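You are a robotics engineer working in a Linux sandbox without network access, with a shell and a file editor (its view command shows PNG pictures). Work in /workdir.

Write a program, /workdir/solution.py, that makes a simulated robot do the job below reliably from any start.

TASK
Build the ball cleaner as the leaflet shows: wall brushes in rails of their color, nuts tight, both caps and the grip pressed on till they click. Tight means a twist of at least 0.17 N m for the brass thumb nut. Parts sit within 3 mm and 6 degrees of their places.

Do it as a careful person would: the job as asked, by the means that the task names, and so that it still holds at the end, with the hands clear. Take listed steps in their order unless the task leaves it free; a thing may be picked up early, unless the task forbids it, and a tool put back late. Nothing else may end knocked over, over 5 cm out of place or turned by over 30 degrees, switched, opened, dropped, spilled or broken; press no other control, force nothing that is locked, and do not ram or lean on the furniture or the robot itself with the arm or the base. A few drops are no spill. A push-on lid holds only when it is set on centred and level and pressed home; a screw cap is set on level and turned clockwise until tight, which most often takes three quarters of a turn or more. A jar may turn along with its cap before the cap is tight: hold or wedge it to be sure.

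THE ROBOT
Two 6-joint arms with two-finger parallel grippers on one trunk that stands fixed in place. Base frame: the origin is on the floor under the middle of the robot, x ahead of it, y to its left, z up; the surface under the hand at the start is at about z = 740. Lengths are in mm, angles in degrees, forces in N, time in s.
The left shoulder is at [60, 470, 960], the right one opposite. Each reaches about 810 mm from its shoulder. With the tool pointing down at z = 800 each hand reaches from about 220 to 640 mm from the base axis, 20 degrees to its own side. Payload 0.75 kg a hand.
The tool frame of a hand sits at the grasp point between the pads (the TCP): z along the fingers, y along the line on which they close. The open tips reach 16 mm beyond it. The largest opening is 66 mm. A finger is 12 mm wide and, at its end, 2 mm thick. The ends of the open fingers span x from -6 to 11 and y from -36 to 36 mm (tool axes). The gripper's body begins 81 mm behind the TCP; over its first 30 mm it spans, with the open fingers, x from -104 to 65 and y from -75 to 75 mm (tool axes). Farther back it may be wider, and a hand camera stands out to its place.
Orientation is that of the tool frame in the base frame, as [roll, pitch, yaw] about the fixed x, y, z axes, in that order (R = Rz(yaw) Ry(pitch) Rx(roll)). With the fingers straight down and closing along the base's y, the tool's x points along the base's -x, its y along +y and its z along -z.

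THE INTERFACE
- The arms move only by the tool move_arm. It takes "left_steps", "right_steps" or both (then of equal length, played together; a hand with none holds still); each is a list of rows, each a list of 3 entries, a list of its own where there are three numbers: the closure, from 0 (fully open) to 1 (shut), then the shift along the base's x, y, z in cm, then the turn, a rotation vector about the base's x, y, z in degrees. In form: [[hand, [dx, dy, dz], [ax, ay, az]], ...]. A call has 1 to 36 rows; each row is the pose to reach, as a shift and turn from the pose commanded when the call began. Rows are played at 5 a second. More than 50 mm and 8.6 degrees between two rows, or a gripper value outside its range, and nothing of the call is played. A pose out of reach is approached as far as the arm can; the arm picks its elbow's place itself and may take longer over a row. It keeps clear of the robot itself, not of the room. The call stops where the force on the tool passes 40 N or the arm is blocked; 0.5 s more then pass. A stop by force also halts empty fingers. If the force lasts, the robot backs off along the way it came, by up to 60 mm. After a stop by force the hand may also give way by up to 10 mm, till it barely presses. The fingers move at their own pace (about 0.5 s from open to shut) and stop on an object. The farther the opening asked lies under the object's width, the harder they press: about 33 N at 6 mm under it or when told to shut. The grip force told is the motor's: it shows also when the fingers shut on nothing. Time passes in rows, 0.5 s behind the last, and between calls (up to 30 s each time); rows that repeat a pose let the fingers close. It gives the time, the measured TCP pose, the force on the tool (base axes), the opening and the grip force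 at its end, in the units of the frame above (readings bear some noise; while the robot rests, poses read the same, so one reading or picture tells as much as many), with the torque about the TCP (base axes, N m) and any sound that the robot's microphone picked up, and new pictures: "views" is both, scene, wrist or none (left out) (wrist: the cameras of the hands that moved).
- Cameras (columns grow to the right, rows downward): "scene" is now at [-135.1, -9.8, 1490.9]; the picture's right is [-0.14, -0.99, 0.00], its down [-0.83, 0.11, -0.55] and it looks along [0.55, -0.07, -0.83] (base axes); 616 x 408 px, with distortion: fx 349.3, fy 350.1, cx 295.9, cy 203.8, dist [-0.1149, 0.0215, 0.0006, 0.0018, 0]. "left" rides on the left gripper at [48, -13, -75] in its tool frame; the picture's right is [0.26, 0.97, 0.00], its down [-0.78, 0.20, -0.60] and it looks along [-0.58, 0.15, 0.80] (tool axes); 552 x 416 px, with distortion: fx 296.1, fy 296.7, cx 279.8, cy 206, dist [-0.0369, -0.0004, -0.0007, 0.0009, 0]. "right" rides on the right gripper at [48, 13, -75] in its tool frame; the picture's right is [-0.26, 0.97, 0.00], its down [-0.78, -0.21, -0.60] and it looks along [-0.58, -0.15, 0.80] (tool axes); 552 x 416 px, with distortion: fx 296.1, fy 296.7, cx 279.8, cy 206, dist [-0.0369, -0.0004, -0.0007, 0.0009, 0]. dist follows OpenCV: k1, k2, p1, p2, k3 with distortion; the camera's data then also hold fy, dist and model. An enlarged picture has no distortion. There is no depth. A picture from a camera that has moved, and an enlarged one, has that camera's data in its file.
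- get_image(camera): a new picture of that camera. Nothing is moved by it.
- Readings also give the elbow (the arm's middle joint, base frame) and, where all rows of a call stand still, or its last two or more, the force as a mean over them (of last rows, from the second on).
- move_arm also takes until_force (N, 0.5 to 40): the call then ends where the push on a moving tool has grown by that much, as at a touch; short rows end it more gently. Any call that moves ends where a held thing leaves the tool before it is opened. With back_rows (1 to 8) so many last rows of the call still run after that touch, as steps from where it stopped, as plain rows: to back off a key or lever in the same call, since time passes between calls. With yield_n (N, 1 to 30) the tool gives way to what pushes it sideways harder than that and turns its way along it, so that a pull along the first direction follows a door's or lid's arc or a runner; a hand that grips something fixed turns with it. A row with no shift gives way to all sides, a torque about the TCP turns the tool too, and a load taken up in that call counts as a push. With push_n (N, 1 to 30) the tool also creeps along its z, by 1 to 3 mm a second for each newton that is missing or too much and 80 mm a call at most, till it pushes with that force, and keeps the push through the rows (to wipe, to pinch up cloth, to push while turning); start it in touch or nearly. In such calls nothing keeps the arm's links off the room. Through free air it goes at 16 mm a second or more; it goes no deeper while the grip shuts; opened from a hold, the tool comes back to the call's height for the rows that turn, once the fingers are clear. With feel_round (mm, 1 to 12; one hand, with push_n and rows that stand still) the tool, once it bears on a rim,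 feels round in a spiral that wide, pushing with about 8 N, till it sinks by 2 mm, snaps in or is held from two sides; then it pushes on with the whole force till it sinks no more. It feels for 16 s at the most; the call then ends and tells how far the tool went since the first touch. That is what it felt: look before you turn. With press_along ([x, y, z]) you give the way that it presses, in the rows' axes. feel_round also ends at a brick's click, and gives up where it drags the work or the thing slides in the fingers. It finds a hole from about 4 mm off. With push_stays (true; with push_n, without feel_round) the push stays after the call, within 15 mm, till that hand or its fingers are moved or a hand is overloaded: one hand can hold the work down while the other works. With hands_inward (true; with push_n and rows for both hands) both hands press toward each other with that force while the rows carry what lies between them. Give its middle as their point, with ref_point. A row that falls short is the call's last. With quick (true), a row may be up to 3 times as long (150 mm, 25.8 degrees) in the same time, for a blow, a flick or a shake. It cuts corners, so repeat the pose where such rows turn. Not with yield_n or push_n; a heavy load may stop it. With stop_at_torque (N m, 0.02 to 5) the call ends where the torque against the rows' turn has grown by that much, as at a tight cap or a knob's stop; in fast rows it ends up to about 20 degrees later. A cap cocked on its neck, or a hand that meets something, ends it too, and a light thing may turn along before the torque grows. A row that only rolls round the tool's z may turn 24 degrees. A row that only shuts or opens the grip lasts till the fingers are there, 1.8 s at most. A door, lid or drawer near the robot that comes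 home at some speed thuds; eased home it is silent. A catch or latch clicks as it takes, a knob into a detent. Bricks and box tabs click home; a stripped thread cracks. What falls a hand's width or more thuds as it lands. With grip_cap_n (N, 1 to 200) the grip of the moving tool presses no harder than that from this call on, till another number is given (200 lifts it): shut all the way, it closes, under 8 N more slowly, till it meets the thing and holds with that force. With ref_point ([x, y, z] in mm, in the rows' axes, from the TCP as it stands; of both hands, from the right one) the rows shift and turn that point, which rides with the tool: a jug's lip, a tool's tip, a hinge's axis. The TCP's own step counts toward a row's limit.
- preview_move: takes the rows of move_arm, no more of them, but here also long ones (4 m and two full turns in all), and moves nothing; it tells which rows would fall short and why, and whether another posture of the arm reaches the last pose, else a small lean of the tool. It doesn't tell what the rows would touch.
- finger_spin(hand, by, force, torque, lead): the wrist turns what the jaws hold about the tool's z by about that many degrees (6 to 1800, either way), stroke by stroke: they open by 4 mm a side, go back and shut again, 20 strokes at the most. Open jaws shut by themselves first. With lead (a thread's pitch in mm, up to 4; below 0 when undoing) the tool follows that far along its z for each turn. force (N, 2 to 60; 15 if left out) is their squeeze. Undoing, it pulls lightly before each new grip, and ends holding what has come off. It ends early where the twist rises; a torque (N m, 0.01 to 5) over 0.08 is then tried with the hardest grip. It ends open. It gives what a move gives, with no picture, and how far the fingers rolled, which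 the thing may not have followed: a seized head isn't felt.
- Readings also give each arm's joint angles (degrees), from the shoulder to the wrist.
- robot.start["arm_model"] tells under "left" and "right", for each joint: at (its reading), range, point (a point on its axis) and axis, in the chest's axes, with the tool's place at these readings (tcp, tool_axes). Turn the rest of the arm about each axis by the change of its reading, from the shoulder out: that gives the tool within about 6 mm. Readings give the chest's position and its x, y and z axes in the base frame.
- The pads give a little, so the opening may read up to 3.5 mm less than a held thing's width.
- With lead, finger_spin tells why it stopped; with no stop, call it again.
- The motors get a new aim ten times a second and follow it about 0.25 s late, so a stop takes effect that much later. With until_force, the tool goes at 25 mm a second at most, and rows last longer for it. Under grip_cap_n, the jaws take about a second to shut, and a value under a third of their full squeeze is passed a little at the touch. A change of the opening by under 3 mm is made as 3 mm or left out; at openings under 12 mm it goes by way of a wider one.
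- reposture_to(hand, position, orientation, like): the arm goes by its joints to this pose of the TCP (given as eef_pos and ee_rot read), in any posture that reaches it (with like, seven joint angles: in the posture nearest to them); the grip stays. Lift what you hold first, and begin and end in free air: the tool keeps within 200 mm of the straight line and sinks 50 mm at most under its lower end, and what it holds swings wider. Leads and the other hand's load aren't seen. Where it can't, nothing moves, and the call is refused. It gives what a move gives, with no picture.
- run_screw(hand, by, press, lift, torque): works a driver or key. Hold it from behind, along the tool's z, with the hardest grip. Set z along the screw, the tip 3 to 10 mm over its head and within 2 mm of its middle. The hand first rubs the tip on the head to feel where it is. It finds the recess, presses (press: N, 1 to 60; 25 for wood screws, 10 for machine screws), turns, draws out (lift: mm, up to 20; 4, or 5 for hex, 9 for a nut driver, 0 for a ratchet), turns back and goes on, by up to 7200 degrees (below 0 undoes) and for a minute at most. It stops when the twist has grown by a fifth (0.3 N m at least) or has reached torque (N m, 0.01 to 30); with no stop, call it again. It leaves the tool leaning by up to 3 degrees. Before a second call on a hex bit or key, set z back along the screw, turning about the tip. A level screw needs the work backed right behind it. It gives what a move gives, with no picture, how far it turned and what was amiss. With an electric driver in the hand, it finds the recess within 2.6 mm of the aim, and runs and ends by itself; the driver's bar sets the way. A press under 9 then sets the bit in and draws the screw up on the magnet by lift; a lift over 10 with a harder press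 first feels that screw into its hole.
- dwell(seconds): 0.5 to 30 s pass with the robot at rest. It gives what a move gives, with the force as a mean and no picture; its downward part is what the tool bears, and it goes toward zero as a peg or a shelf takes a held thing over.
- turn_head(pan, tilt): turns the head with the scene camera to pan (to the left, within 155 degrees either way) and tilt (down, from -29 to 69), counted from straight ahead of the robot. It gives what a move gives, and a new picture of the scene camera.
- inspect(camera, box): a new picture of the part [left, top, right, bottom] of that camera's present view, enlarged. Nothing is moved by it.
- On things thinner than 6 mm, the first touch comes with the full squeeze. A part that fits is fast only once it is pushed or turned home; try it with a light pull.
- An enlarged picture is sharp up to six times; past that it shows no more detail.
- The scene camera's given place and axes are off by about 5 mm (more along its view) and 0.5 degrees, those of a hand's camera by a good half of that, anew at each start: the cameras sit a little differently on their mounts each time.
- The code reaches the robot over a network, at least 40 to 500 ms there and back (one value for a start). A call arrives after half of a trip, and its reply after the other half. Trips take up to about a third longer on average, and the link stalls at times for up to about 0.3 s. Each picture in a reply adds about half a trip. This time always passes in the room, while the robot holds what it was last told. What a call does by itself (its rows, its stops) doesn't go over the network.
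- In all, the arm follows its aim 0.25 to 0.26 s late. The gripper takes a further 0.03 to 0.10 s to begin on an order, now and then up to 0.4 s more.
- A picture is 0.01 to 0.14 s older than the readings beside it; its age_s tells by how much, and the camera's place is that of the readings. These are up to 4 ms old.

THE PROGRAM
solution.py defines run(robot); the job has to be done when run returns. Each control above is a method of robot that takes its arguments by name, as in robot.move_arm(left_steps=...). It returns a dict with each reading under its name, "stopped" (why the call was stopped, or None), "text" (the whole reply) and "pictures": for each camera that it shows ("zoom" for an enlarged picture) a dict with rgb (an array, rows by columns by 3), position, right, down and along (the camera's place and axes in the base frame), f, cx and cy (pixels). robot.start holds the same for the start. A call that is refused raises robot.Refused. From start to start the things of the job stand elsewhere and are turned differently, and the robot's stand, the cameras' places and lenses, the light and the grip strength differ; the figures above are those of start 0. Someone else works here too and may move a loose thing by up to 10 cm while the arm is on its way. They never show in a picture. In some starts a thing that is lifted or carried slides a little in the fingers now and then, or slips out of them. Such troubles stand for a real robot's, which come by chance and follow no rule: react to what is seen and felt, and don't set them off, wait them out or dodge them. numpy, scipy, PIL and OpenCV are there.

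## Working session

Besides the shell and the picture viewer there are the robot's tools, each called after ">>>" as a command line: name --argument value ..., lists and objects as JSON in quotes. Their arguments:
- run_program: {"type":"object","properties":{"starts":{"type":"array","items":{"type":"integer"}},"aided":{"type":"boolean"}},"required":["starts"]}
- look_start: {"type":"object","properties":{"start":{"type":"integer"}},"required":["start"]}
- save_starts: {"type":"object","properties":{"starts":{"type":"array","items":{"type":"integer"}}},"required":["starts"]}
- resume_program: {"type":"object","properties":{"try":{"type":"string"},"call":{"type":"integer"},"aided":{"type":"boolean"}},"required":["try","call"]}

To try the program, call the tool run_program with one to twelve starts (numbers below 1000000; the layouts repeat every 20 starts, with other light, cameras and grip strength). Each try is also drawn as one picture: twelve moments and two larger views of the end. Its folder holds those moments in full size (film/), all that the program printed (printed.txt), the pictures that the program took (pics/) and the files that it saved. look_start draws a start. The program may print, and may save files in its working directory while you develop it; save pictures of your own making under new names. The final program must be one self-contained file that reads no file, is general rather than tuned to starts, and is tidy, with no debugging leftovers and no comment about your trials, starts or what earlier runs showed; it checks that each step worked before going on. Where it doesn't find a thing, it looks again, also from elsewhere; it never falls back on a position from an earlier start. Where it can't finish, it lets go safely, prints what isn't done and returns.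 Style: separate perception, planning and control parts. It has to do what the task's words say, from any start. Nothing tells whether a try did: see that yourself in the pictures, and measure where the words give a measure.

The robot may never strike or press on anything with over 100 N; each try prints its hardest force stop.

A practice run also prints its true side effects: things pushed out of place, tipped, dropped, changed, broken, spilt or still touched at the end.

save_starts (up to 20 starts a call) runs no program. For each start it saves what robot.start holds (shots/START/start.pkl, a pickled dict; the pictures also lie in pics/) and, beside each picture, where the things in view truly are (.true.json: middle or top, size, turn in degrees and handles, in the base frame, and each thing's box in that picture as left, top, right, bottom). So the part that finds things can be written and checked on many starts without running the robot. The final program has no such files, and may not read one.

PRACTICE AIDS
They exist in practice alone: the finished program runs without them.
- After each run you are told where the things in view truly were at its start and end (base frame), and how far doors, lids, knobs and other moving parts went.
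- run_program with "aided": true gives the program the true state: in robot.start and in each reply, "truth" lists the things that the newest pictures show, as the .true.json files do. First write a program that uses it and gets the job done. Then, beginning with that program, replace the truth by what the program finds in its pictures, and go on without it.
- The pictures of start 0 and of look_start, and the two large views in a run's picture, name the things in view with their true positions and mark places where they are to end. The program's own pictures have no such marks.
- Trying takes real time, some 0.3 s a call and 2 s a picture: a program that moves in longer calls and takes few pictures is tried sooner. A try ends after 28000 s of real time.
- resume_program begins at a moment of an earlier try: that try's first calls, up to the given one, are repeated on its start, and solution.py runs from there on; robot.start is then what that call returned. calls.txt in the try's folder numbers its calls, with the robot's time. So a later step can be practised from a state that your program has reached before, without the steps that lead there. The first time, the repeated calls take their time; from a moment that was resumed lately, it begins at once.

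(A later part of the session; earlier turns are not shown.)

```bash
cd /workdir && cat src/f_control.py src/g_skills.py
```

```text
# =============================================================================
# Control: moving two soft arms
# =============================================================================


class Arm:
    """One arm: its readings, its estimated tool and camera, and the aim that its motors hold.

    A joint sags from its aim and rests anywhere within a friction band, so the aim has to lead it.
    """

    BAND = np.array([0.28, 0.72, 0.32, 0.15, 0.15, 0.27])
    SAG = np.array([0, 0.23, 0.2, 1.3, 1.3, 0]) / 100
    STIFFNESS = np.array([1.35, 3.9, 3.8, 0.8, 1.0, 0.25])
    READ_STIFFNESS = np.array([1.5, 2.0, 2.0, 0.45, 0.45, 0.25])
    REACH = 588.0

    def __init__(self, side, start, belief):
        self.side, self.sign = side, 1 if side == "left" else -1
        chest = pose(start["chest position"], np.transpose(start["chest axes"]))
        self.chain = Chain(start["arm_model"][side], chest)
        self.shoulder = self.chain.points[1]
        self.linkage = Linkage(belief, self.chain, self.chain.rest)
        self.read(start)
        self.tool = Frame(belief, self.linkage, np.eye(4), spread(1.5, 1.5, 2, 0.5, 0.5, 0.5))
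        mount = inverse(self.reading) @ Picture(start["pictures"][side]).read
        self.camera = Frame(belief, self.tool, mount, spread(3, 3, 3, 0.4, 0.4, 0.4))
        self.aim, self.opening = self.joints, self.width

    def read(self, reply):
        def value(name):
            return np.array(reply[f"{self.side}_{name}"], float)

        self.reading = pose(value("eef_pos"), Rotation.from_euler("xyz", value("ee_rot"), True).as_matrix())
        self.force, self.torque = value("force"), value("torque")
        self.width, self.squeeze = float(value("grip_width")), float(value("gripper_force"))
        rounded_joints = value("joint angles")[Chain.JOINTS]
        joints = self.chain.solve(self.reading, rounded_joints)
        self.joints = rounded_joints if joints is None else joints
        self.linkage.read(self.joints)

    def tool_at(self, joints):
        return self.chain.links(self.linkage.true_joints(joints))[0] @ self.tool.local

    def stretch(self, goal):
        """How far the wrist is from the shoulder with the tool at this pose."""
        return np.linalg.norm(apply(goal, (0, 0, -200)) - self.shoulder)

    def posture(self, goal, near=None):
        """Joint readings that put the tool truly at this pose, or None."""
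        joints = self.linkage.solve(goal @ inverse(self.tool.local), self.chain.guess(goal) if near is None else near)
        if near is None and joints is not None:
            joints[5] = wrap(joints[5])
        low, high = self.chain.limits.T
        return joints if joints is not None and np.all((joints > low + 1) & (joints < high - 1)) else None

    def line(self, goal, start=None):
        """Postures along a straight way of the tool, from a posture to a pose."""
        way = [self.joints if start is None else start]
        first = self.tool_at(way[0])
        twist = pose_twist(inverse(first) @ goal)
        count = int(max(np.linalg.norm(twist[:3]) / 12, np.linalg.norm(twist[3:]) / 8)) + 1
        for share in np.arange(1, count + 1) / count:
            way.append(self.posture(first @ twist_pose(share * twist), way[-1]))
            if way[-1] is None:
                raise Mishap(f"the {self.side} arm cannot reach {goal[:3, 3].round()}")
        return way

    def effort(self, way, speed):
        """How many rows each stretch of a way needs at a speed in mm for each row."""
        tools = [self.chain.links(joints)[0] for joints in way]
        steps = np.array([pose_twist(inverse(a) @ b) for a, b in zip(tools, tools[1:])])
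        return np.maximum(np.linalg.norm(steps[:, :3], axis=1) / speed,
                          np.linalg.norm(steps[:, 3:], axis=1) / min(7.0, speed / 2.5)) + 1e-6

    def paced(self, way, speed):
        """One posture for each row, starting and ending gently."""
        rows = np.r_[0, np.cumsum(self.effort(way, speed))]
        count = int(np.ceil(rows[-1] + 1.5))
        paces = np.minimum(1, np.minimum(np.arange(count) + 1, np.arange(count)[::-1] + 0.5) / 2)
        marks = np.cumsum(paces) / paces.sum() * rows[-1]
        return np.column_stack([np.interp(marks, rows, column) for column in np.transpose(way)])

    def leading(self, postures):
        """The aims that draw the joints through these postures against their friction."""
        aims, lead, resting = [], np.zeros(6), self.joints
        for joints in postures:
            moving = np.abs(joints - resting) > 0.03
            lead = np.where(moving, np.sign(joints - resting) * self.BAND, lead)
            resting = np.where(moving, joints, resting)
            aims.append(joints + lead)
        return aims

    def straining(self, force):
        """How far the aim must lie beyond the joints to push with a force."""
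        tool, points, axes = self.chain.links(self.joints)
        bend = np.cross(axes, tool[:3, 3] - points) @ force / 1000 / self.STIFFNESS
        return bend + np.clip(bend, -self.BAND, self.BAND)

    def slack(self):
        """How far the aim lies from the joints, as the force reading tells."""
        points, axes = self.chain.links(self.joints)[1:]
        torques = np.r_[np.cross(axes, points[4] - points)[:3] @ self.force / 1000, axes[3:] @ self.torque]
        return -torques / self.READ_STIFFNESS

    def rows(self, aims):
        """The aims as rows of move_arm."""
        start, *tools = (self.chain.links(aim - self.SAG * self.chain.levers(aim))[0] for aim in [self.aim, *aims])
        return [[float(np.clip(1 - self.opening / OPEN, 0, 1)), ((tool - start)[:3, 3] / 10).tolist(),
                 turn_vector(tool[:3, :3] @ start[:3, :3].T).tolist()] for tool in tools]

    def lumps(self):
        """The arm and the hand as lumps that can hide things, with their poses."""
        points = self.chain.links(self.joints)[1]
        cube = np.array(np.meshgrid(*[(-1, 1)] * 3)).reshape(3, -1).T
        limbs = [(Wedge(np.vstack([points[a] + 38 * cube, points[b] + 38 * cube])), np.eye(4))
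                 for a, b in ((1, 2), (2, 4))]
        return limbs + [(lump, self.tool.pose) for lump in PALM]


class Body:
    """The robot's controls; every reply updates both arms and the count of parts that clicked home."""

    def __init__(self, robot, belief):
        self.robot = robot
        self.left, self.right = self.arms = [Arm(side, robot.start, belief) for side in ("left", "right")]
        self.clicks = 0

    def call(self, control, **arguments):
        reply = getattr(self.robot, control)(**arguments)
        if "left_eef_pos" in reply:
            for arm in self.arms:
                arm.read(reply)
        heard = str(reply.get("heard"))
        self.clicks += heard.count("snap") + heard.count("click") - heard.count("pop")
        return reply

    def play(self, tracks):
        """Plays a list of aims for each arm; returns why they were stopped, or None."""
        length = max(len(aims) for aims in tracks.values())
        tracks = {arm: list(aims) + [aims[-1]] * (length - len(aims)) for arm, aims in tracks.items()}
        first, stopped = 0, None
        while first < length and not stopped:
            last = min(length, first + 36)
            while any(np.abs(aims[last - 1] - arm.aim)[[0, 5]].sum() > 160 for arm, aims in tracks.items()):
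                last -= 1
            reply = self.call("move_arm", **{f"{arm.side}_steps": arm.rows(aims[first:last])
                                             for arm, aims in tracks.items()})
            stopped = reply["stopped"] or ("out of reach" if "out of reach" in reply["text"] else None)
            for arm, aims in tracks.items():
                arm.aim = arm.joints + arm.slack() if stopped else aims[last - 1]
            first = last
        return stopped

    def follow(self, ways, speed, free=True):
        """Draws the arms along ways of postures; after a free move each joint trails its aim by its band."""
        tracks = {arm: arm.leading(arm.paced(way, speed)) for arm, way in ways.items()}
        before = {arm: arm.joints for arm in ways}
        stopped = self.play(tracks)
        if free and not stopped:
            for arm, way in ways.items():
                lead = tracks[arm][-1] - way[-1]
                slid = (np.abs(arm.joints - before[arm]) > 0.15) & (np.abs(lead) > 0.01)
                slack = np.where(slid, lead, np.clip(arm.aim - arm.joints, -arm.BAND, arm.BAND))
                arm.aim = arm.joints + slack
        return stopped

    def strain(self, arm, aim):
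        """Eases the aim of an arm that bears on something to a new one."""
        return self.play({arm: [*np.linspace(arm.aim, aim, 5)[1:], aim]})

    def grip(self, arm, opening):
        """Opens or shuts a hand that stands still."""
        arm.opening = min(opening, OPEN)
        self.play({arm: [arm.aim] * 3})


# =============================================================================
# Control: moves that are guided by pictures
# =============================================================================

# Sideways offsets at which a part is tried on its seat, one after another.
PROBES = [(0, 0), (0, 0), (0, 0)] + [polar(0.8 + 0.1 * i, 137.5 * i) for i in range(7)]
PRESS_FORCES = (10, 17, 23, 28, 33)
NUT_TORQUE = 0.25
NEAREST_AIM = 222.0


class Skills:
    """Carrying, taking, setting in, pressing and screwing, on top of the arms and the scene."""

    def __init__(self, body, scene):
        self.body, self.scene = body, scene

    def held(self, arm):
        return next((thing for thing in self.scene.things if thing.parent is arm.tool), None)

    def holder(self, part):
        return next((arm for arm in self.body.arms if part.parent is arm.tool), None)

    def outline(self, arm):
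        """Points of the fingertips and of what they hold, in the tool's frame."""
        tips = np.array([(3, side * (arm.width / 2 + 3), 17) for side in (-1, 1)])
        part = self.held(arm)
        return tips if part is None else np.vstack([tips, apply(inverse(arm.tool.pose), part.corners)])

    def raised(self, arm, goal, lowest):
        """A pose over `goal` with all of the hand's load above a height, drawn in to stay in reach."""
        goal = lifted(goal, max(0, lowest - apply(goal, self.outline(arm))[:, 2].min()))
        while arm.stretch(goal) > arm.REACH:
            inward = (arm.shoulder - apply(goal, (0, 0, -200))) * (1, 1, 0)
            goal = pose(3 * inward / np.linalg.norm(inward)) @ goal
        return goal

    def route(self, arm, goal):
        """Postures that take the hand up, over all that stands on its way, and down to a pose."""
        end = arm.posture(goal)
        if end is None:
            raise Mishap(f"the {arm.side} arm cannot reach {goal[:3, 3].round()}")
        swept = np.vstack([apply(arm.tool_at(joints), self.outline(arm))
                           for joints in np.linspace(arm.joints, end, 20)])
        top = self.scene.table.pose[2, 3]
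        for thing in self.scene.things:
            corners = thing.corners
            near = np.all((swept > corners.min(0) - 45)[:, :2] & (swept < corners.max(0) + 45)[:, :2], axis=1)
            if near.any() and thing.parent is not arm.tool:
                top = max(top, corners[:, 2].max())
        rise = arm.line(self.raised(arm, arm.tool.pose, top + 22))
        sink = arm.line(self.raised(arm, goal, top + 22), end)[::-1]
        return rise + list(np.linspace(rise[-1], sink[0], 16)[1:-1]) + sink

    def parking(self, arms):
        """Ways to the side of the table for those of some arms that are not there."""
        goals = {arm: hand_pose((340, arm.sign * 540, 960)) for arm in arms}
        return {arm: self.route(arm, goal) for arm, goal in goals.items()
                if np.linalg.norm((arm.tool.pose - goal)[:3, 3]) > 60}

    def move(self, ways, speed=32, free=True):
        """Follows ways, and checks that nothing stopped the arms and that they still hold their loads."""
        stopped = self.body.follow(ways, speed, free) if ways else None
        for arm in ways:
            part = self.held(arm)
            if part is not None and arm.width < part.grasp.width - 6:
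                part.parent = None
                raise Mishap(f"the {part.name} slipped out of the fingers")
        if stopped:
            raise Mishap(f"a move was stopped: {stopped}")

    def park(self):
        self.move(self.parking(self.body.arms))

    def travel(self, arm, goal):
        """Takes a hand to a pose, with the other one out of its way."""
        ways = self.parking([other for other in self.body.arms if other is not arm])
        if arm.sign * goal[1, 3] < 120:
            self.move(ways)
            ways = {}
        self.move({arm: self.route(arm, goal), **ways})

    def settle(self, arm, goal, within=1.0, tries=3):
        """Goes straight to a pose and trims until the fingertips and their load are there within some mm."""
        points = self.outline(arm)
        for _ in range(tries):
            miss = apply(goal, points) - apply(arm.tool.pose, points)
            if np.linalg.norm(miss * (1, 1, 0.4), axis=1).max() < within:
                return
            self.move({arm: arm.line(goal)}, 12)

    def rise(self, arm, height):
        self.move({arm: arm.line(self.raised(arm, lifted(arm.tool.pose, height), 0))}, 12)

    def look(self, arm, *things):
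        """Measures things, and first what they stand on; large loads are seen from the head as well."""
        shots, load = [self.scene.hand_shot(arm)], self.held(arm)
        if load in things and np.ptp(load.corners, axis=0).max() > 140:
            shots.append(self.scene.zoom(np.vstack([thing.corners for thing in things])))
        order = list(dict.fromkeys([thing.root for thing in things] + list(things)))
        seen = [{thing: self.scene.measure(shot, thing) for thing in order} for shot in shots]
        for thing in things:
            if not any(view[thing] for view in seen) and any(view[thing] is False for view in seen):
                raise Mishap(f"the {thing.name} is not where it was")

    def approach(self, arm, thing, grasp, opening):
        """Brings the fingers just over a thing, looking at it on the way."""
        arm.opening = opening
        above = min(thing.model.high[2] - grasp.spot[2], 14) + 12
        self.travel(arm, lifted(thing.pose @ grasp.tool, above + 25))
        self.look(arm, thing)
        self.settle(arm, lifted(thing.pose @ grasp.tool, above), 1.5)
        self.look(arm, thing)

    def pinch(self, arm, thing, grasp):
        """Shuts the fingers on a thing."""
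        self.approach(arm, thing, grasp, grasp.opening)
        self.settle(arm, thing.pose @ grasp.tool, 1.2)
        self.body.grip(arm, 0)
        thing.root.loosen(standing(1.5, 0.5))
        thing.grasp = grasp
        if abs(arm.width + 1.3 - grasp.width) > 4:
            raise Mishap(f"the fingers missed the {thing.name}")

    def take(self, arm, part, grasp):
        """Takes a part and lifts it straight up, off what holds it."""
        self.pinch(arm, part, grasp)
        part.ride_on(arm.tool)
        to_part = adjoint(grasp.frame)
        part.doubt, part.fast = to_part @ spread(3, 0.3, 3, 1, 6, 2) @ to_part.T, False
        part.loosen(to_part @ spread(0.7, 3, 0.7, 3, 1.5, 3 if grasp.flat else 1) @ to_part.T)
        off = pose_twist(inverse(grasp.frame) @ grasp.tool @ part.local @ grasp.frame)
        fixed = [1, 3, 5] if grasp.flat else [1, 3]
        part.constrain(adjoint(inverse(grasp.frame))[fixed], -off[fixed], [0.25, 0.7, 1.0][:len(fixed)])
        self.rise(arm, 28)
        self.look(arm, part)

    def lower(self, arm, part, place, aside=(0, 0)):
        """Lowers a held part in short steps, so that it never bears hard on anything; returns its height."""
        lowest = place.leave - 3
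        while True:
            height = max(place.height_of(part) - 7, lowest)
            self.move({arm: arm.line(place.tool_for(part, height, aside))}, 5, free=False)
            if place.height_of(part) > height + 4 or height == lowest:
                return place.height_of(part)

    def insert(self, arm, part, place):
        """Brings a held part over its seat and down into it; where it catches, it is lifted and tried anew."""
        self.travel(arm, place.tool_for(part, place.entry + 22))
        part.loosen(0.03 * part.doubt)
        self.look(arm, place.base, part)
        height = place.entry
        for aside in PROBES:
            self.settle(arm, place.tool_for(part, height + 7), 1.5, 2)
            self.look(arm, place.base, part)
            self.settle(arm, place.tool_for(part, height + 3, aside), 0.6)
            height = min(self.lower(arm, part, place, aside), place.entry + 3)
            if height < place.leave + 2.5:
                return
            part.loosen(0.03 * part.doubt)
        raise Mishap(f"the {part.name} does not go in")

    def set_down(self, arm, part, place):
        """Stands a held part on the table."""
        self.travel(arm, place.tool_for(part, 25))
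        self.look(arm, part)
        self.settle(arm, place.tool_for(part, 7), 1.5)
        self.lower(arm, part, place)
        self.release(arm, part, place)
        part.doubt = standing(4, 3 if part.period else 0.01)

    def back_off(self, arm, thing):
        """Opens the fingers round a thing, rises clear of it and looks at it."""
        self.body.grip(arm, thing.grasp.width + 8)
        self.rise(arm, min(thing.model.high[2] - thing.grasp.spot[2], 20) + 25)
        self.look(arm, thing)

    def release(self, arm, part, place):
        """Lets go of a part at a place, and measures how it sits."""
        yaw = 2 if part.period else 0.01
        part.put(place.base, place.seat, spread(0.7, 0.7, 2, 1, 1, yaw))
        part.doubt = spread(2, 2, 4 + place.leave / 2, 3, 3, 2.5 * yaw)
        part.root.loosen(standing(0.7, 0.3))
        self.back_off(arm, part)
        part.doubt = spread(0.5, 0.5, 0.5, 2, 2, 4 * yaw)

    def press(self, arm, part, poke):
        """Pushes on the top of a part with shut fingers, harder and harder, until it clicks."""
        clicks = self.body.clicks
        self.approach(arm, part, poke, 0)
        touch = part.pose @ poke.tool
        self.settle(arm, lifted(touch, 4), 0.8)
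        self.move({arm: arm.line(lifted(touch, -2))}, 5, free=False)
        for force in PRESS_FORCES:
            posture = arm.line(lifted(touch, (arm.tool.pose - touch)[2, 3]))[-1]
            if self.body.clicks > clicks or self.body.strain(arm, posture + arm.straining((0, 0, -force))):
                break
        self.body.strain(arm, arm.joints)
        part.loosen(spread(0.5, 0.5, 3, 1, 1, 0.01))
        part.root.loosen(standing(0.7, 0.3))
        self.rise(arm, 25)

    def screw(self, arm):
        """Runs a pinched nut down its stud; tells whether it got tight."""
        for _ in range(5):
            reply = self.body.call("finger_spin", hand=arm.side, by=1080, force=15, torque=NUT_TORQUE, lead=1.0)
            arm.aim, arm.opening = arm.joints + arm.slack(), arm.width
            if reply["stopped"] or "tight" in reply["text"] or "twist" in reply["text"]:
                return True
        return False

    def draw(self, arm, tool):
        """Draws what the fingers pinch to a pose, leading it by as much as it lags, and lets the arm go slack."""
        lag = np.zeros(6)
        for _ in range(4):
            aims = [joints + lag for joints in arm.paced(arm.line(tool), 12)]
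            aims = [aim for aim in aims if arm.chain.links(aim)[0][0, 3] > NEAREST_AIM]
            if not aims or self.body.play({arm: aims}) or np.linalg.norm((arm.tool.pose - tool)[:2, 3]) < 5:
                break
            lag = 0.9 * (arm.aim - arm.joints)
        self.body.strain(arm, arm.joints)

    def drag(self, arm, tub, grasp, goal):
        """Slides the tub over the table."""
        self.pinch(arm, tub, grasp)
        self.draw(arm, goal @ grasp.tool)
        moved = inverse(tub.parent.pose) @ arm.tool.pose @ inverse(grasp.tool)
        tub.put(tub.parent, upright(*moved[:2, 3], 0, yaw_of(moved)), standing(8, 6))
        self.back_off(arm, tub)
```

```bash
cd /workdir && cat src/h_job.py dev/harness.py dev/common.py dev/x5.py dev/x6.py
```

```text
# =============================================================================
# The job: the leaflet's steps, each checked and tried again where needed
# =============================================================================

HEAD_ANGLES = [(0, 46), (14, 54), (-14, 54), (0, 38)]


class Job:
    TRIES = 6

    def __init__(self, robot):
        belief = Belief()
        self.body = Body(robot, belief)
        self.scene = Scene(self.body, belief)
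        self.planner = Planner(self.body.arms, self.scene)
        self.skills = Skills(self.body, self.scene)
        self.fitted = []

    def look_round(self, suspects=()):
        """Finds the kit with the arms out of the way, from more sides as long as something is missing."""
        self.skills.park()
        for pan, tilt in HEAD_ANGLES:
            self.scene.turn_head(pan, tilt)
            self.scene.survey(suspects)
            if not self.scene.missing:
                return

    def recover(self, thing):
        """Gets the hands clear after a mishap, and makes sure where a thing is."""
        for arm in self.body.arms:
            if not self.skills.held(arm) and arm.opening < arm.width - 1:
                self.body.grip(arm, arm.width + 10)
        self.look_round([thing])

    def persist(self, action, thing, *arguments):
        """Does something with a thing, and tries it again after a mishap."""
        mishap = None
        for _ in range(self.TRIES):
            try:
                if mishap or not thing.parent:
                    self.recover(thing)
                if not thing.parent:
                    raise Halt(f"the {thing.name} is nowhere to be seen")
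                return action(thing, *arguments)
            except Mishap as trouble:
                print(f"Trouble: {trouble}.")
                mishap = trouble
        raise Halt(mishap)

    def fetch(self, tub):
        """Draws the tub to the workplace: by its wall, and the last bit by its post."""
        goal = self.scene.table.pose @ WORKPLACE
        if np.linalg.norm((tub.pose - goal)[:2, 3]) > 80:
            arm, grasp = self.planner.hold(tub, TUB_BY_WALL)
            self.skills.drag(arm, tub, grasp, goal)
        for _ in range(2):
            if np.linalg.norm((tub.pose - goal)[:2, 3]) > 12:
                arm, grasp = self.planner.hold(tub, TUB_BY_POST)
                self.skills.drag(arm, tub, grasp, pose(goal[:3, 3], tub.pose[:3, :3]))

    def carry(self, part, step):
        """Takes a part to its seat, or to a stop on the way there."""
        arm = self.skills.holder(part)
        if arm is None:
            arm, grasp = self.planner.pick(part, step)
            self.skills.take(arm, part, grasp)
        place = self.planner.place(arm, part, step)
        if place.base is self.scene.table:
            self.skills.set_down(arm, part, place)
            return
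        self.skills.insert(arm, part, place)
        if step.finish == "screwed":
            part.fast = self.skills.screw(arm)
        self.skills.release(arm, part, place)

    def press_home(self, part):
        """Presses a part on, and any other one that has come off meanwhile; tells whether all clicked."""
        pressed = [part] + [other for other, step in self.fitted if step.finish == "pressed"][::-1]
        for target in pressed[:1] + pressed:
            if self.body.clicks < len(pressed):
                arm, poke = self.planner.hold(target, pokes(target))
                self.skills.press(arm, target, poke)
        return self.body.clicks >= len(pressed)

    def fit(self, part, step):
        """Does what is still to do for a step."""
        for _ in range(3):
            if not self.planner.sits(part, step):
                self.carry(part, step)
        if not self.planner.sits(part, step):
            raise Mishap(f"the {part.name} does not sit right")
        if step.finish == "pressed":
            if not self.press_home(part):
                raise Mishap(f"the {part.name} does not click")
            part.put(part.parent, step.seats[0], spread(0.5, 0.5, 1, 1, 1, 0.01))
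            part.fast = True

    def do(self, step):
        spare = [part for part in self.scene.kit
                 if part.name == step.part and all(part is not other for other, _ in self.fitted)]
        part = max(spare, key=lambda part: part.pose[0, 3] if part.parent else 0)
        self.persist(self.fit, part, step)
        self.fitted.append((part, step))

    def prepare(self):
        for arm in self.body.arms:
            self.scene.calibrate(arm, Picture(self.body.robot.start["pictures"][arm.side]))
        self.look_round()
        self.persist(self.fetch, self.scene.tub)

    def build(self):
        self.prepare()
        for step in LEAFLET:
            self.do(step)
        self.skills.park()


def run(robot):
    Job(robot).build()
# ---- development harness ----
import pickle, os, sys, time as _time, json, traceback
np.set_printoptions(precision=2, suppress=True, linewidth=170)
LOG = []
class Recorder:
    def __init__(s, robot):
        s._r = robot; s.start = robot.start; s.Refused = robot.Refused; s.n = 0; s.time = robot.start.get('time'); s.truth = robot.start.get('truth')
    def __getattr__(s, name):
        def f(**kw):
            r = getattr(s._r, name)(**kw); s.n += 1; s.time = r.get('time', s.time); s.truth = r.get('truth', s.truth)
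            LOG.append(dict(n=s.n, name=name, args=kw, reply={k: ({c: {a: b for a, b in p.items() if a != 'rgb'} for c, p in v.items()} if k == 'pictures' else v) for k, v in r.items()}))
            extra = [l for l in r['text'].splitlines() if not l.startswith(('time', 'left_', 'right_', 'chest', 'head', 'left joints', 'right joints', 'stops so far'))]
            if name not in ('inspect', 'get_image', 'turn_head') and (extra or r['stopped']): say('   >>', name, r['stopped'], '||', ' | '.join(extra)[:700])
            return r
        return f
REC = None
_out = []
def say(*a):
    _out.append(f"[{REC.n} {REC.time}] " + ' '.join(str(x) for x in a))
def overlay(pic, members, T, bl, col, im=None, scale=2):
    if im is None: im = cv2.resize(np.ascontiguousarray(pic.rgb[:, :, ::-1]), None, fx=scale, fy=scale, interpolation=cv2.INTER_CUBIC)
    o = Outline(pic, members, T, bl, limit=1500)
    if len(o):
        for u, v in pic.project(apply(T, o.points)):
            cv2.circle(im, (int(((u + .5) * scale - .5) * 4), int(((v + .5) * scale - .5) * 4)), 4, col, -1, cv2.LINE_AA, 2)
    return im
_match = Scene.match
_ims = {}
FITS = []
def match(self, shot, frame, members, blockers, doubt=None):
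    least = GOOD_SHARE; t0 = _time.process_time()
    prior = frame.seen_from(shot.camera)[0]
    f = _match(self, shot, frame, members, blockers, doubt)
    name = getattr(frame, 'name', 'fingers'); cam = 'scene' if shot.camera is self.head else [a.side for a in self.body.arms if a.camera is shot.camera][0]
    tw = pose_twist(inverse(prior) @ f.pose)
    say(f"  fit {cam} {name}{'+' if len(members) > 1 else ''} share {f.share:.2f} n {f.count} twist {tw.round(1)} {_time.process_time() - t0:.1f}s", '' if f.share >= least else 'REJECTED')
    key = f"{REC.n:03d}_{cam}"
    im = overlay(shot.picture, members, f.pose, blockers, ((255, 0, 255) if len(members) > 1 else (0, 255, 255)) if f.share >= least else (0, 0, 255), _ims.get(key))
    _ims.clear(); _ims[key] = im
    cv2.imwrite(f"o_{key}.jpg", im, [cv2.IMWRITE_JPEG_QUALITY, 88])
    FITS.append(dict(n=REC.n, cam=cam, name=name, pose=f.pose, cov=f.cov, share=f.share, joints={a.side: a.joints for a in self.body.arms}, aim={a.side: a.aim for a in self.body.arms}, width={a.side: a.width for a in self.body.arms}, world=frame.pose, campose=shot.camera.pose, group=len(members)))
    return f
Scene.match = match
def truth_pose(t):
    yaw = t['yaw'] + 90; c = np.array(t['centre'], float); n = t['name']
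    name = {'ball cleaner tub': 'tub', 'round floor brush': 'floor brush', 'paddle rotor': 'rotor', 'teal bushing': 'bushing', 'ball cleaner lid': 'lid', 'crank arm': 'crank', 'brass thumb nut': 'nut', 'green port cap': 'port cap', 'black shaft cap': 'shaft cap', 'red crank grip': 'grip'}.get(n, n)
    if 'grip' in n: name = 'grip'
    if name not in KINDS: return None, None
    m = KINDS[name].model; mid = (m.low + m.high) / 2
    if name == 'rotor': mid = np.array([-10.2, 0, 44])
    T = upright(0, 0, 0, yaw); T[:3, 3] = c - apply(T, mid)
    return name, T
def dev_run(robot, main):
    global REC
    REC = Recorder(robot)
    try: main(REC)
    except BaseException as e:
        say('EXC', traceback.format_exc()[-1500:]); print(traceback.format_exc()[-600:])
    finally:
        pickle.dump(dict(log=LOG, fits=FITS, start={k: v for k, v in robot.start.items() if k != 'pictures'}), open('log.pkl', 'wb'))
        open('say.txt', 'w').write('\n'.join(_out) + '\n')
_follow = Body.follow
def follow(self, ways, speed, free=True):
    r = _follow(self, ways, speed, free)
    for a, w in ways.items():
        say(f"move {a.side[0]} by {(a.tool_at(w[-1]) - a.tool_at(w[0]))[:3,3].round(1)} off {(a.tool.pose - a.tool_at(w[-1]))[:3,3].round(1)} Fz {a.force[2]} w {a.width}" + ('' if free else ' C'))
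    return r
Body.follow = follow
_grip = Body.grip
def grip(self, a, opening):
    _grip(self, a, opening); say('grip', a.side, a.opening, '->', a.width, a.squeeze, a.force)
Body.grip = grip
_strain = Body.strain
def strain(self, a, aim):
    r = _strain(self, a, aim); say('  strain', a.tool.pose[:3, 3].round(1), 'F', a.force, 'T', a.torque, 'w', a.width, 'clicks', self.clicks); return r
Body.strain = strain
def truths():
    out = []
    for t in REC.truth or []:
        n, T = truth_pose(t)
        if n: out.append((n, T, t))
    return out
def say_truth(scene, *names):
    T = truths(); tub = [p for n, p, _ in T if n == 'tub']
    for n, p, t in T:
        if n in names:
            q = inverse(tub[0]) @ p if tub and n != 'tub' else p
            if n == 'tub' or not tub or np.linalg.norm(q[:2, 3]) < 130: say('   TRUTH', n, q[:3, 3].round(1), round(yaw_of(q), 1), {k: v for k, v in t.items() if k not in ('name', 'centre', 'yaw', 'box', 'camera')})
_lower = Skills.lower
def lower(self, arm, part, place, aside=(0, 0)):
    say('  before lower', pose_twist(inverse(place.pose) @ part.pose).round(1), 'aside', np.round(aside, 1))
    h = _lower(self, arm, part, place, aside)
    say('  LOWERED', part.name, pose_twist(inverse(place.pose) @ part.pose).round(1), 'F', arm.force)
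    return h
Skills.lower = lower
_pinch = Skills.pinch
def pinch(self, arm, part, grasp):
    say('===== PINCH', part.name, arm.side, np.round(grasp.spot), grasp.yaw, grasp.lean, 'at', part.pose[:3, 3].round())
    _pinch(self, arm, part, grasp)
Skills.pinch = pinch
_take = Skills.take
def take(self, arm, part, grasp):
    _take(self, arm, part, grasp); say('  in hand', pose_twist(grasp.tool @ part.local).round(1))
Skills.take = take
_release = Skills.release
def release(self, arm, part, place):
    try: _release(self, arm, part, place)
    finally:
        say('  RELEASED', part.name, pose_twist(inverse(place.seat) @ part.local).round(1)); say_truth(self.scene, part.name, 'rotor' if place.base is not part.root else '')
Skills.release = release
_press = Skills.press
def press(self, arm, part, poke):
    say('===== PRESS', part.name, arm.side, poke.yaw, poke.lean, 'touch', (part.pose @ poke.tool)[:3, 3].round(1))
    _press(self, arm, part, poke)
Skills.press = press
_drag = Skills.drag
def drag(self, arm, tub, grasp, goal):
    _drag(self, arm, tub, grasp, goal); say('  DRAGGED', tub.pose[:3, 3].round(1), round(yaw_of(tub.pose), 1)); say_truth(self.scene, 'tub')
Skills.drag = drag
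_survey = Scene.survey
def survey(self, suspects=()):
    t0 = _time.process_time(); _survey(self, suspects)
    say('SURVEY', f'{_time.process_time() - t0:.0f}s', 'missing', [t.name for t in self.missing], '; '.join(f"{t.name} {t.pose[:3, 3].round()} {yaw_of(t.pose):.0f}" for t in self.things if not t.rides_on(self.tub)))
Scene.survey = survey
_mishap = Mishap.__init__
def mishap(self, *a):
    _mishap(self, *a); say('MISHAP', *a)
Mishap.__init__ = mishap
def checkpoint(name, job):
    body, scene = job.body, job.scene; ov = scene.overview; owners = scene.belief.owners
    snap = dict(n=REC.n + OFFSET, cov=scene.belief.cov, white=scene.white, overview={k: v for k, v in vars(ov).items() if k in ('focal', 'centre', 'dist', 'read', 'size')}, clicks=body.clicks,
        fitted=[owners.index(p) for p, _ in job.fitted],
        owners=[dict(kind=type(o).__name__, name=getattr(o, 'name', None), local=getattr(o, 'local', None), parent=owners.index(o.parent) if getattr(o, 'parent', None) else None, errors=getattr(o, 'errors', None),
                     extra={k: (tuple(v) if k == 'grasp' and v is not None else v) for k, v in vars(o).items() if k not in ('belief', 'parent', 'local', 'slot', 'name', 'model', 'period', 'chain', 'joints', 'errors', '_pose')}) for o in owners],
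        arms=[dict(aim=a.aim, opening=a.opening, chain=dict(vars(a.chain))) for a in body.arms])
    pickle.dump(snap, open(f'ck_{snap["n"]:03d}_{name.replace(" ", "_")}.pkl', 'wb'))
    say('CHECKPOINT', name, 'call', snap['n'])
_do = Job.do
def do(self, step):
    _do(self, step); checkpoint(step.part, self)
Job.do = do
OFFSET = 0
def restore(robot, path):
    global OFFSET
    snap = pickle.load(open(path, 'rb')); OFFSET = snap['n']
    st0 = pickle.load(open('/workdir/shots/0/start.pkl', 'rb'))
    robot.start = {**st0, **{k: v for k, v in robot.start.items() if k != 'pictures'}}
    job = Job(robot); body, scene = job.body, job.scene; belief = scene.belief
    for a, d in zip(body.arms, snap['arms']): vars(a.chain).update(d['chain']); a.read(robot.start); a.aim, a.opening = d['aim'], d['opening']
    for o, d in zip(belief.owners, snap['owners']):
        if d['kind'] == 'Linkage': o.errors = d['errors']; o._pose = None
        else:
            o.local = d['local']; o.parent = belief.owners[d['parent']] if d['parent'] is not None else None; vars(o).update(d['extra'])
            if getattr(o, 'grasp', None) is not None: o.grasp = Grasp(*o.grasp)
    belief.cov = snap['cov']; scene.white = snap['white']; scene.overview = Picture.__new__(Picture); vars(scene.overview).update(snap['overview'])
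    body.clicks = snap['clicks']; job.fitted = [(belief.owners[i], steps(belief.owners[i].name)[0]) for i in snap['fitted']]
    return job
def layout(robot):
    d = [np.abs(np.array(pickle.load(open(f'/workdir/shots/{i}/start.pkl', 'rb'))['left_eef_pos']) - robot.start['left_eef_pos']).sum() for i in range(20)]
    return int(np.argmin(d))
def steps(*names):
    return [next(s for s in LEAFLET if s.part == n) for n in names]
def finish(job):
    job.skills.park(); tub = job.scene.tub; job.scene.measure(job.scene.zoom(np.vstack([tub.corners, tub.corners + 50 * UP])), tub); say_truth(job.scene, *KIT)
def run(robot): dev_run(robot, main)
_insert = Skills.insert
def insert(self, arm, part, place):
    if part.name in ('nut', 'grip'):
        keep = PROBES[:]; del PROBES[2:]
        try: _insert(self, arm, part, place._replace(leave=3))
        except Mishap as m:
            if 'does not go in' not in str(m): raise
        finally: PROBES[:] = keep
        self.look(arm, place.base, part); say('  seen at', pose_twist(inverse(place.pose) @ part.pose).round(1)); say_truth(self.scene, part.name)
    else: _insert(self, arm, part, place)
Skills.insert = insert
def screw(self, arm):
    for i in range(5):
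        reply = self.body.call("finger_spin", hand=arm.side, by=1080, force=15, torque=NUT_TORQUE, lead=1.0)
        arm.aim, arm.opening = arm.joints + arm.slack(), arm.width
        say('  spun', arm.tool.pose[:3, 3].round(1), 'F', arm.force, 'T', arm.torque, 'w', arm.width, 'J7', arm.joints[5].round(), {k: v for k, v in reply.items() if not k.startswith(('left', 'right', 'chest', 'head', 'truth', 'text', 'pictures'))})
        self.scene.hand_shot(arm); say_truth(self.scene, 'nut')
        if reply["stopped"] or "tight" in reply["text"] or "twist" in reply["text"]: return True
    return False
Skills.screw = screw
Job.TRIES = 2
def main(robot):
    k = layout(robot); job = Job(robot); say('layout', k)
    job.prepare(); checkpoint('drag', job)
    A = ['seal ring', 'lid', 'nut', 'port cap', 'nut']; B = ['floor brush', 'rotor', 'seal ring', 'lid', 'bushing', 'crank']
    todo = {0: A, 1: A, 2: B + ['shaft cap', 'grip'], 3: B + ['grip', 'shaft cap'], 4: A, 5: B + ['shaft cap', 'grip']}[k]
    for step in steps(*todo):
        try: job.do(step)
        except Halt as h: say('HALT', h); break
    finish(job)
def feel(job, arm, part, place, aside, wide, push, rows=5):
    sk = job.skills
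    sk.settle(arm, place.tool_for(part, place.entry + 8), 1.5, 2)
    sk.look(arm, place.base, part)
    sk.settle(arm, place.tool_for(part, place.entry + 2, aside), 1.0, 2)
    say('  FEEL from', pose_twist(inverse(place.pose) @ part.pose).round(1), 'wide', wide, 'push', push); t0 = REC.time
    r = job.body.call('move_arm', **{arm.side + '_steps': arm.rows([arm.aim] * rows)}, push_n=push, feel_round=wide, press_along=[0, 0, -1])
    arm.aim = arm.joints + arm.slack()
    say('  FELT to', pose_twist(inverse(place.pose) @ part.pose).round(1), 'F', arm.force, 'w', arm.width, f'{REC.time - t0:.1f}s')
    job.scene.hand_shot(arm); say_truth(job.scene, part.name)
    part.loosen(0.03 * part.doubt)
def main(robot):
    lid = robot.start['time'] < 140
    job = restore(robot, '/workdir/runs/011_start4/ck_071_seal_ring.pkl' if lid else '/workdir/runs/011_start0/ck_090_lid.pkl'); sk = job.skills
    step = steps('lid' if lid else 'nut')[0]
    part = min(job.scene.named(step.part), key=lambda p: p.pose[0, 3])
    arm, grasp = job.planner.pick(part, step); sk.take(arm, part, grasp); place = job.planner.place(arm, part, step)
    sk.travel(arm, place.tool_for(part, place.entry + 22)); sk.look(arm, place.base, part)
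    for i, (wide, push) in enumerate([(4, 5), (4, 5), (3, 2), (3, 2), (6, 5), (6, 5), (4, 8)]):
        feel(job, arm, part, place, polar(1.5, 137.5 * i), wide, push)
    if not lid:
        for i in range(3):
            reply = job.body.call("finger_spin", hand=arm.side, by=1080, force=15, torque=NUT_TORQUE, lead=1.0)
            arm.aim, arm.opening = arm.joints + arm.slack(), arm.width
            say('  spun', pose_twist(inverse(place.pose) @ part.pose).round(1), 'F', arm.force, 'T', arm.torque, 'w', arm.width, 'J7', arm.joints[5].round())
            job.scene.hand_shot(arm); say_truth(job.scene, 'nut')
            if reply['stopped']: break
```

View /workdir/start0/pics/000_scene.png

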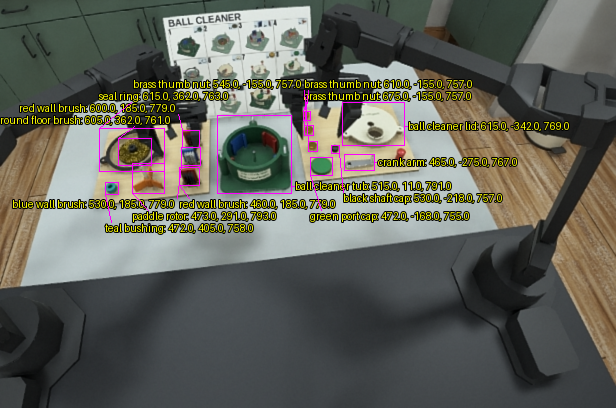

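```bash
cd /workdir && ls runs/011_start0 | head -30; grep -n "PINCH\|LOWERED\|before lower\|spun\|>>\|TRUTH\|MISHAP\|seen at\|CHECK\|RELEASED" runs/011_start0/say.txt | cut -c1-260 | head -90
```

```text
calls.txt
ck_035_drag.pkl
ck_062_seal_ring.pkl
ck_090_lid.pkl
film
film.png
log.pkl
o_000_left.jpg
o_000_right.jpg
o_002_scene.jpg
o_003_scene.jpg
o_004_scene.jpg
o_005_scene.jpg
o_007_left.jpg
o_009_left.jpg
o_019_left.jpg
o_022_right.jpg
o_025_right.jpg
o_035_right.jpg
o_037_left.jpg
o_039_left.jpg
o_046_left.jpg
o_046_scene.jpg
o_049_left.jpg
o_049_scene.jpg
o_053_left.jpg
o_053_scene.jpg
o_062_left.jpg
o_064_right.jpg
o_068_right.jpg
29:[5 5.6] ===== PINCH tub left [-74.   0.  68.] -90 15 at [508.  16. 739.]
41:[19 47.9]    TRUTH tub [352.  -14.3 740. ] 9.0 {'size': [190.0, 194.0, 103.0], 'tilt': 0, 'foot_top_z': [740.0, 843.0]}
42:[19 47.9] ===== PINCH tub right [ 0  0 44] 90 0 at [348. -12. 739.]
56:[35 79.4]    TRUTH tub [299.  -42.1 740. ] 2.0 {'size': [190.0, 194.0, 103.0], 'tilt': 0, 'foot_top_z': [740.0, 843.0]}
57:[35 79.4] CHECKPOINT drag call 35
58:[35 79.4] ===== PINCH seal ring left [ 5. 75.  3.] -4 0 at [604. 370. 756.]
86:[54 108.5]   before lower [ 0.2  0.4 28.2  0.2  0.1 -0. ] aside [0 0]
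92:[59 115.7]   LOWERED seal ring [ 0.4 -1.1  5.8 -0.5 -0.1  0. ] F [-1.8  1.5  2.3]
97:[62 119.0]   RELEASED seal ring [-1.1 -0.4  1.   0.9  1.2 -0.5]
98:[62 119.0]    TRUTH seal ring [ 1.2 -1.3 77.5] 0.0 {'size': [188.0, 178.0, 5.0], 'tilt': 0, 'foot_top_z': [818.0, 823.0]}
99:[62 119.0] CHECKPOINT seal ring call 62
100:[62 119.0] ===== PINCH lid right [-46   0  13] 30 0 at [ 602. -340.  763.]
130:[83 150.3]   before lower [-1.2  0.8 22.5  0.3  0.1  0.3] aside [0 0]
135:[87 156.0]   LOWERED lid [-0.6  0.3  1.  -0.   0.2  0.1] F [0.1 0.5 3.8]
140:[90 159.1]   RELEASED lid [-0.2  0.   0.1  0.4 -0.7 -0. ]
141:[90 159.1]    TRUTH lid [ 1.  -0.3 82.5] 0.0 {'size': [188.0, 178.0, 17.0], 'tilt': 0, 'foot_top_z': [823.0, 840.0]}
142:[90 159.1] CHECKPOINT lid call 90
143:[90 159.1] ===== PINCH nut right [ 0  0 11] 200 42 at [ 679. -149.  749.]
160:[103 181.7]   before lower [ 0.2  0.1  7.9  0.1  0.2 -0.1] aside [0 0]
163:[105 184.6]   LOWERED nut [-4.6 -1.5  3.3 -0.3  1.2  0. ] F [-6.7 -5.8 16.2]
167:[108 188.1]   RELEASED nut [-0.2 -0.2  0.4  0.4 -0.9  0. ]
168:[108 188.1] ===== PINCH nut right [ 3.  1. 11.] 200 0 at [ 400. -240.  739.]
190:[126 212.7]   before lower [-0.4 -1.2 18.2 -0.1  0.1  0.1] aside [0 0]
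193:[128 215.6]   LOWERED nut [-2.  -0.1 13.2 -0.1  0.6  0.1] F [-0.9 -1.  14.7]
200:[133 221.6]   before lower [ 1.5 -0.3 16.3 -0.  -0.4  0.1] aside [0 0]
203:[135 224.4]   LOWERED nut [-2.9 -1.7 12.5 -0.3  0.8  0.1] F [-1.  -0.4 14.9]
204:[135 224.4] MISHAP the nut does not go in
207:[136 224.4]   seen at [-3.  -1.8 11.8  0.8 -0.8  0.1]
208:[136 224.4]    TRUTH nut [-29.8 -79.9 102.5] 37.0 {'size': [25.0, 25.0, 17.0], 'tilt': 4, 'foot_top_z': [842.0, 861.0]}
209:[137 278.4]    >> finger_spin the grip shut on nothing || heard: thud | fingers rolled: 150.0 | strokes: 2 | stopped: the grip shut on nothing
210:[137 278.4]   spun [ 273.6 -124.4  850.7] F [0.5 0.5 4. ] T [-0.14  0.07 -0.05] w 5.3 J7 -32.0 {'stopped': 'the grip shut on nothing', 'time': 278.4, 'heard': 'thud', 'fingers rolled': 150.0, 'strokes': 2}
211:[138 278.4]    TRUTH nut [ -18.8 -108.3   -0.5] -60.0 {'size': [25.0, 25.0, 17.0], 'tilt': 180, 'foot_top_z': [740.0, 757.0]}
216:[141 282.4] MISHAP the nut is not where it was
217:[141 282.4]   RELEASED nut [0. 0. 0. 0. 0. 0.]
218:[141 282.4]    TRUTH nut [ -18.8 -108.3   -0.5] -60.0 {'size': [25.0, 25.0, 17.0], 'tilt': 180, 'foot_top_z': [740.0, 757.0]}
238:[146 288.7] ===== PINCH nut right [ 3.  1. 11.] 200 0 at [ 273. -120.  814.]
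261:[163 315.2]   before lower [ 0.9 -0.2 17.5 -0.  -0.3 -0.1] aside [0 0]
265:[166 319.6]   LOWERED nut [ 3.2  0.8  0.7  0.2 -0.8  0.1] F [-0.3  3.3  1.6]
268:[167 319.6]   seen at [-5.8 -1.7 -1.  -3.2 11.1 -2.6]
269:[167 319.6]    TRUTH nut [ -13.  -107.    -0.5] -60.0 {'size': [25.0, 25.0, 17.0], 'tilt': 180, 'foot_top_z': [740.0, 757.0]}
270:[168 338.2]    >> finger_spin the grip shut on nothing || fingers rolled: 25.0 | strokes: 1 | stopped: the grip shut on nothing
271:[168 338.2]   spun [ 266.2 -133.2  844.3] F [1.  1.4 1.1] T [0.11 0.03 0.  ] w 3.6 J7 10.0 {'stopped': 'the grip shut on nothing', 'time': 338.2, 'fingers rolled': 25.0, 'strokes': 1}
272:[169 338.2]    TRUTH nut [ -13.  -107.    -0.5] -60.0 {'size': [25.0, 25.0, 17.0], 'tilt': 180, 'foot_top_z': [740.0, 757.0]}
277:[172 342.4] MISHAP the nut is not where it was
278:[172 342.4]   RELEASED nut [0. 0. 0. 0. 0. 0.]
279:[172 342.4]    TRUTH nut [ -13.  -107.    -0.5] -60.0 {'size': [25.0, 25.0, 17.0], 'tilt': 180, 'foot_top_z': [740.0, 757.0]}
283:[174 347.1]    TRUTH tub [296. -50. 740.] 0.0 {'size': [190.0, 194.0, 103.0], 'tilt': 0, 'foot_top_z': [740.0, 843.0]}
284:[174 347.1]    TRUTH seal ring [-0.8 -1.  77.5] 0.0 {'size': [188.0, 178.0, 5.0], 'tilt': 0, 'foot_top_z': [818.0, 823.0]}
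285:[174 347.1]    TRUTH lid [ 0.  -1.  82.5] 0.0 {'size': [188.0, 178.0, 17.0], 'tilt': 0, 'foot_top_z': [823.0, 840.0]}
286:[174 347.1]    TRUTH nut [ -13.  -107.    -0.5] -60.0 {'size': [25.0, 25.0, 17.0], 'tilt': 180, 'foot_top_z': [740.0, 757.0]}
```

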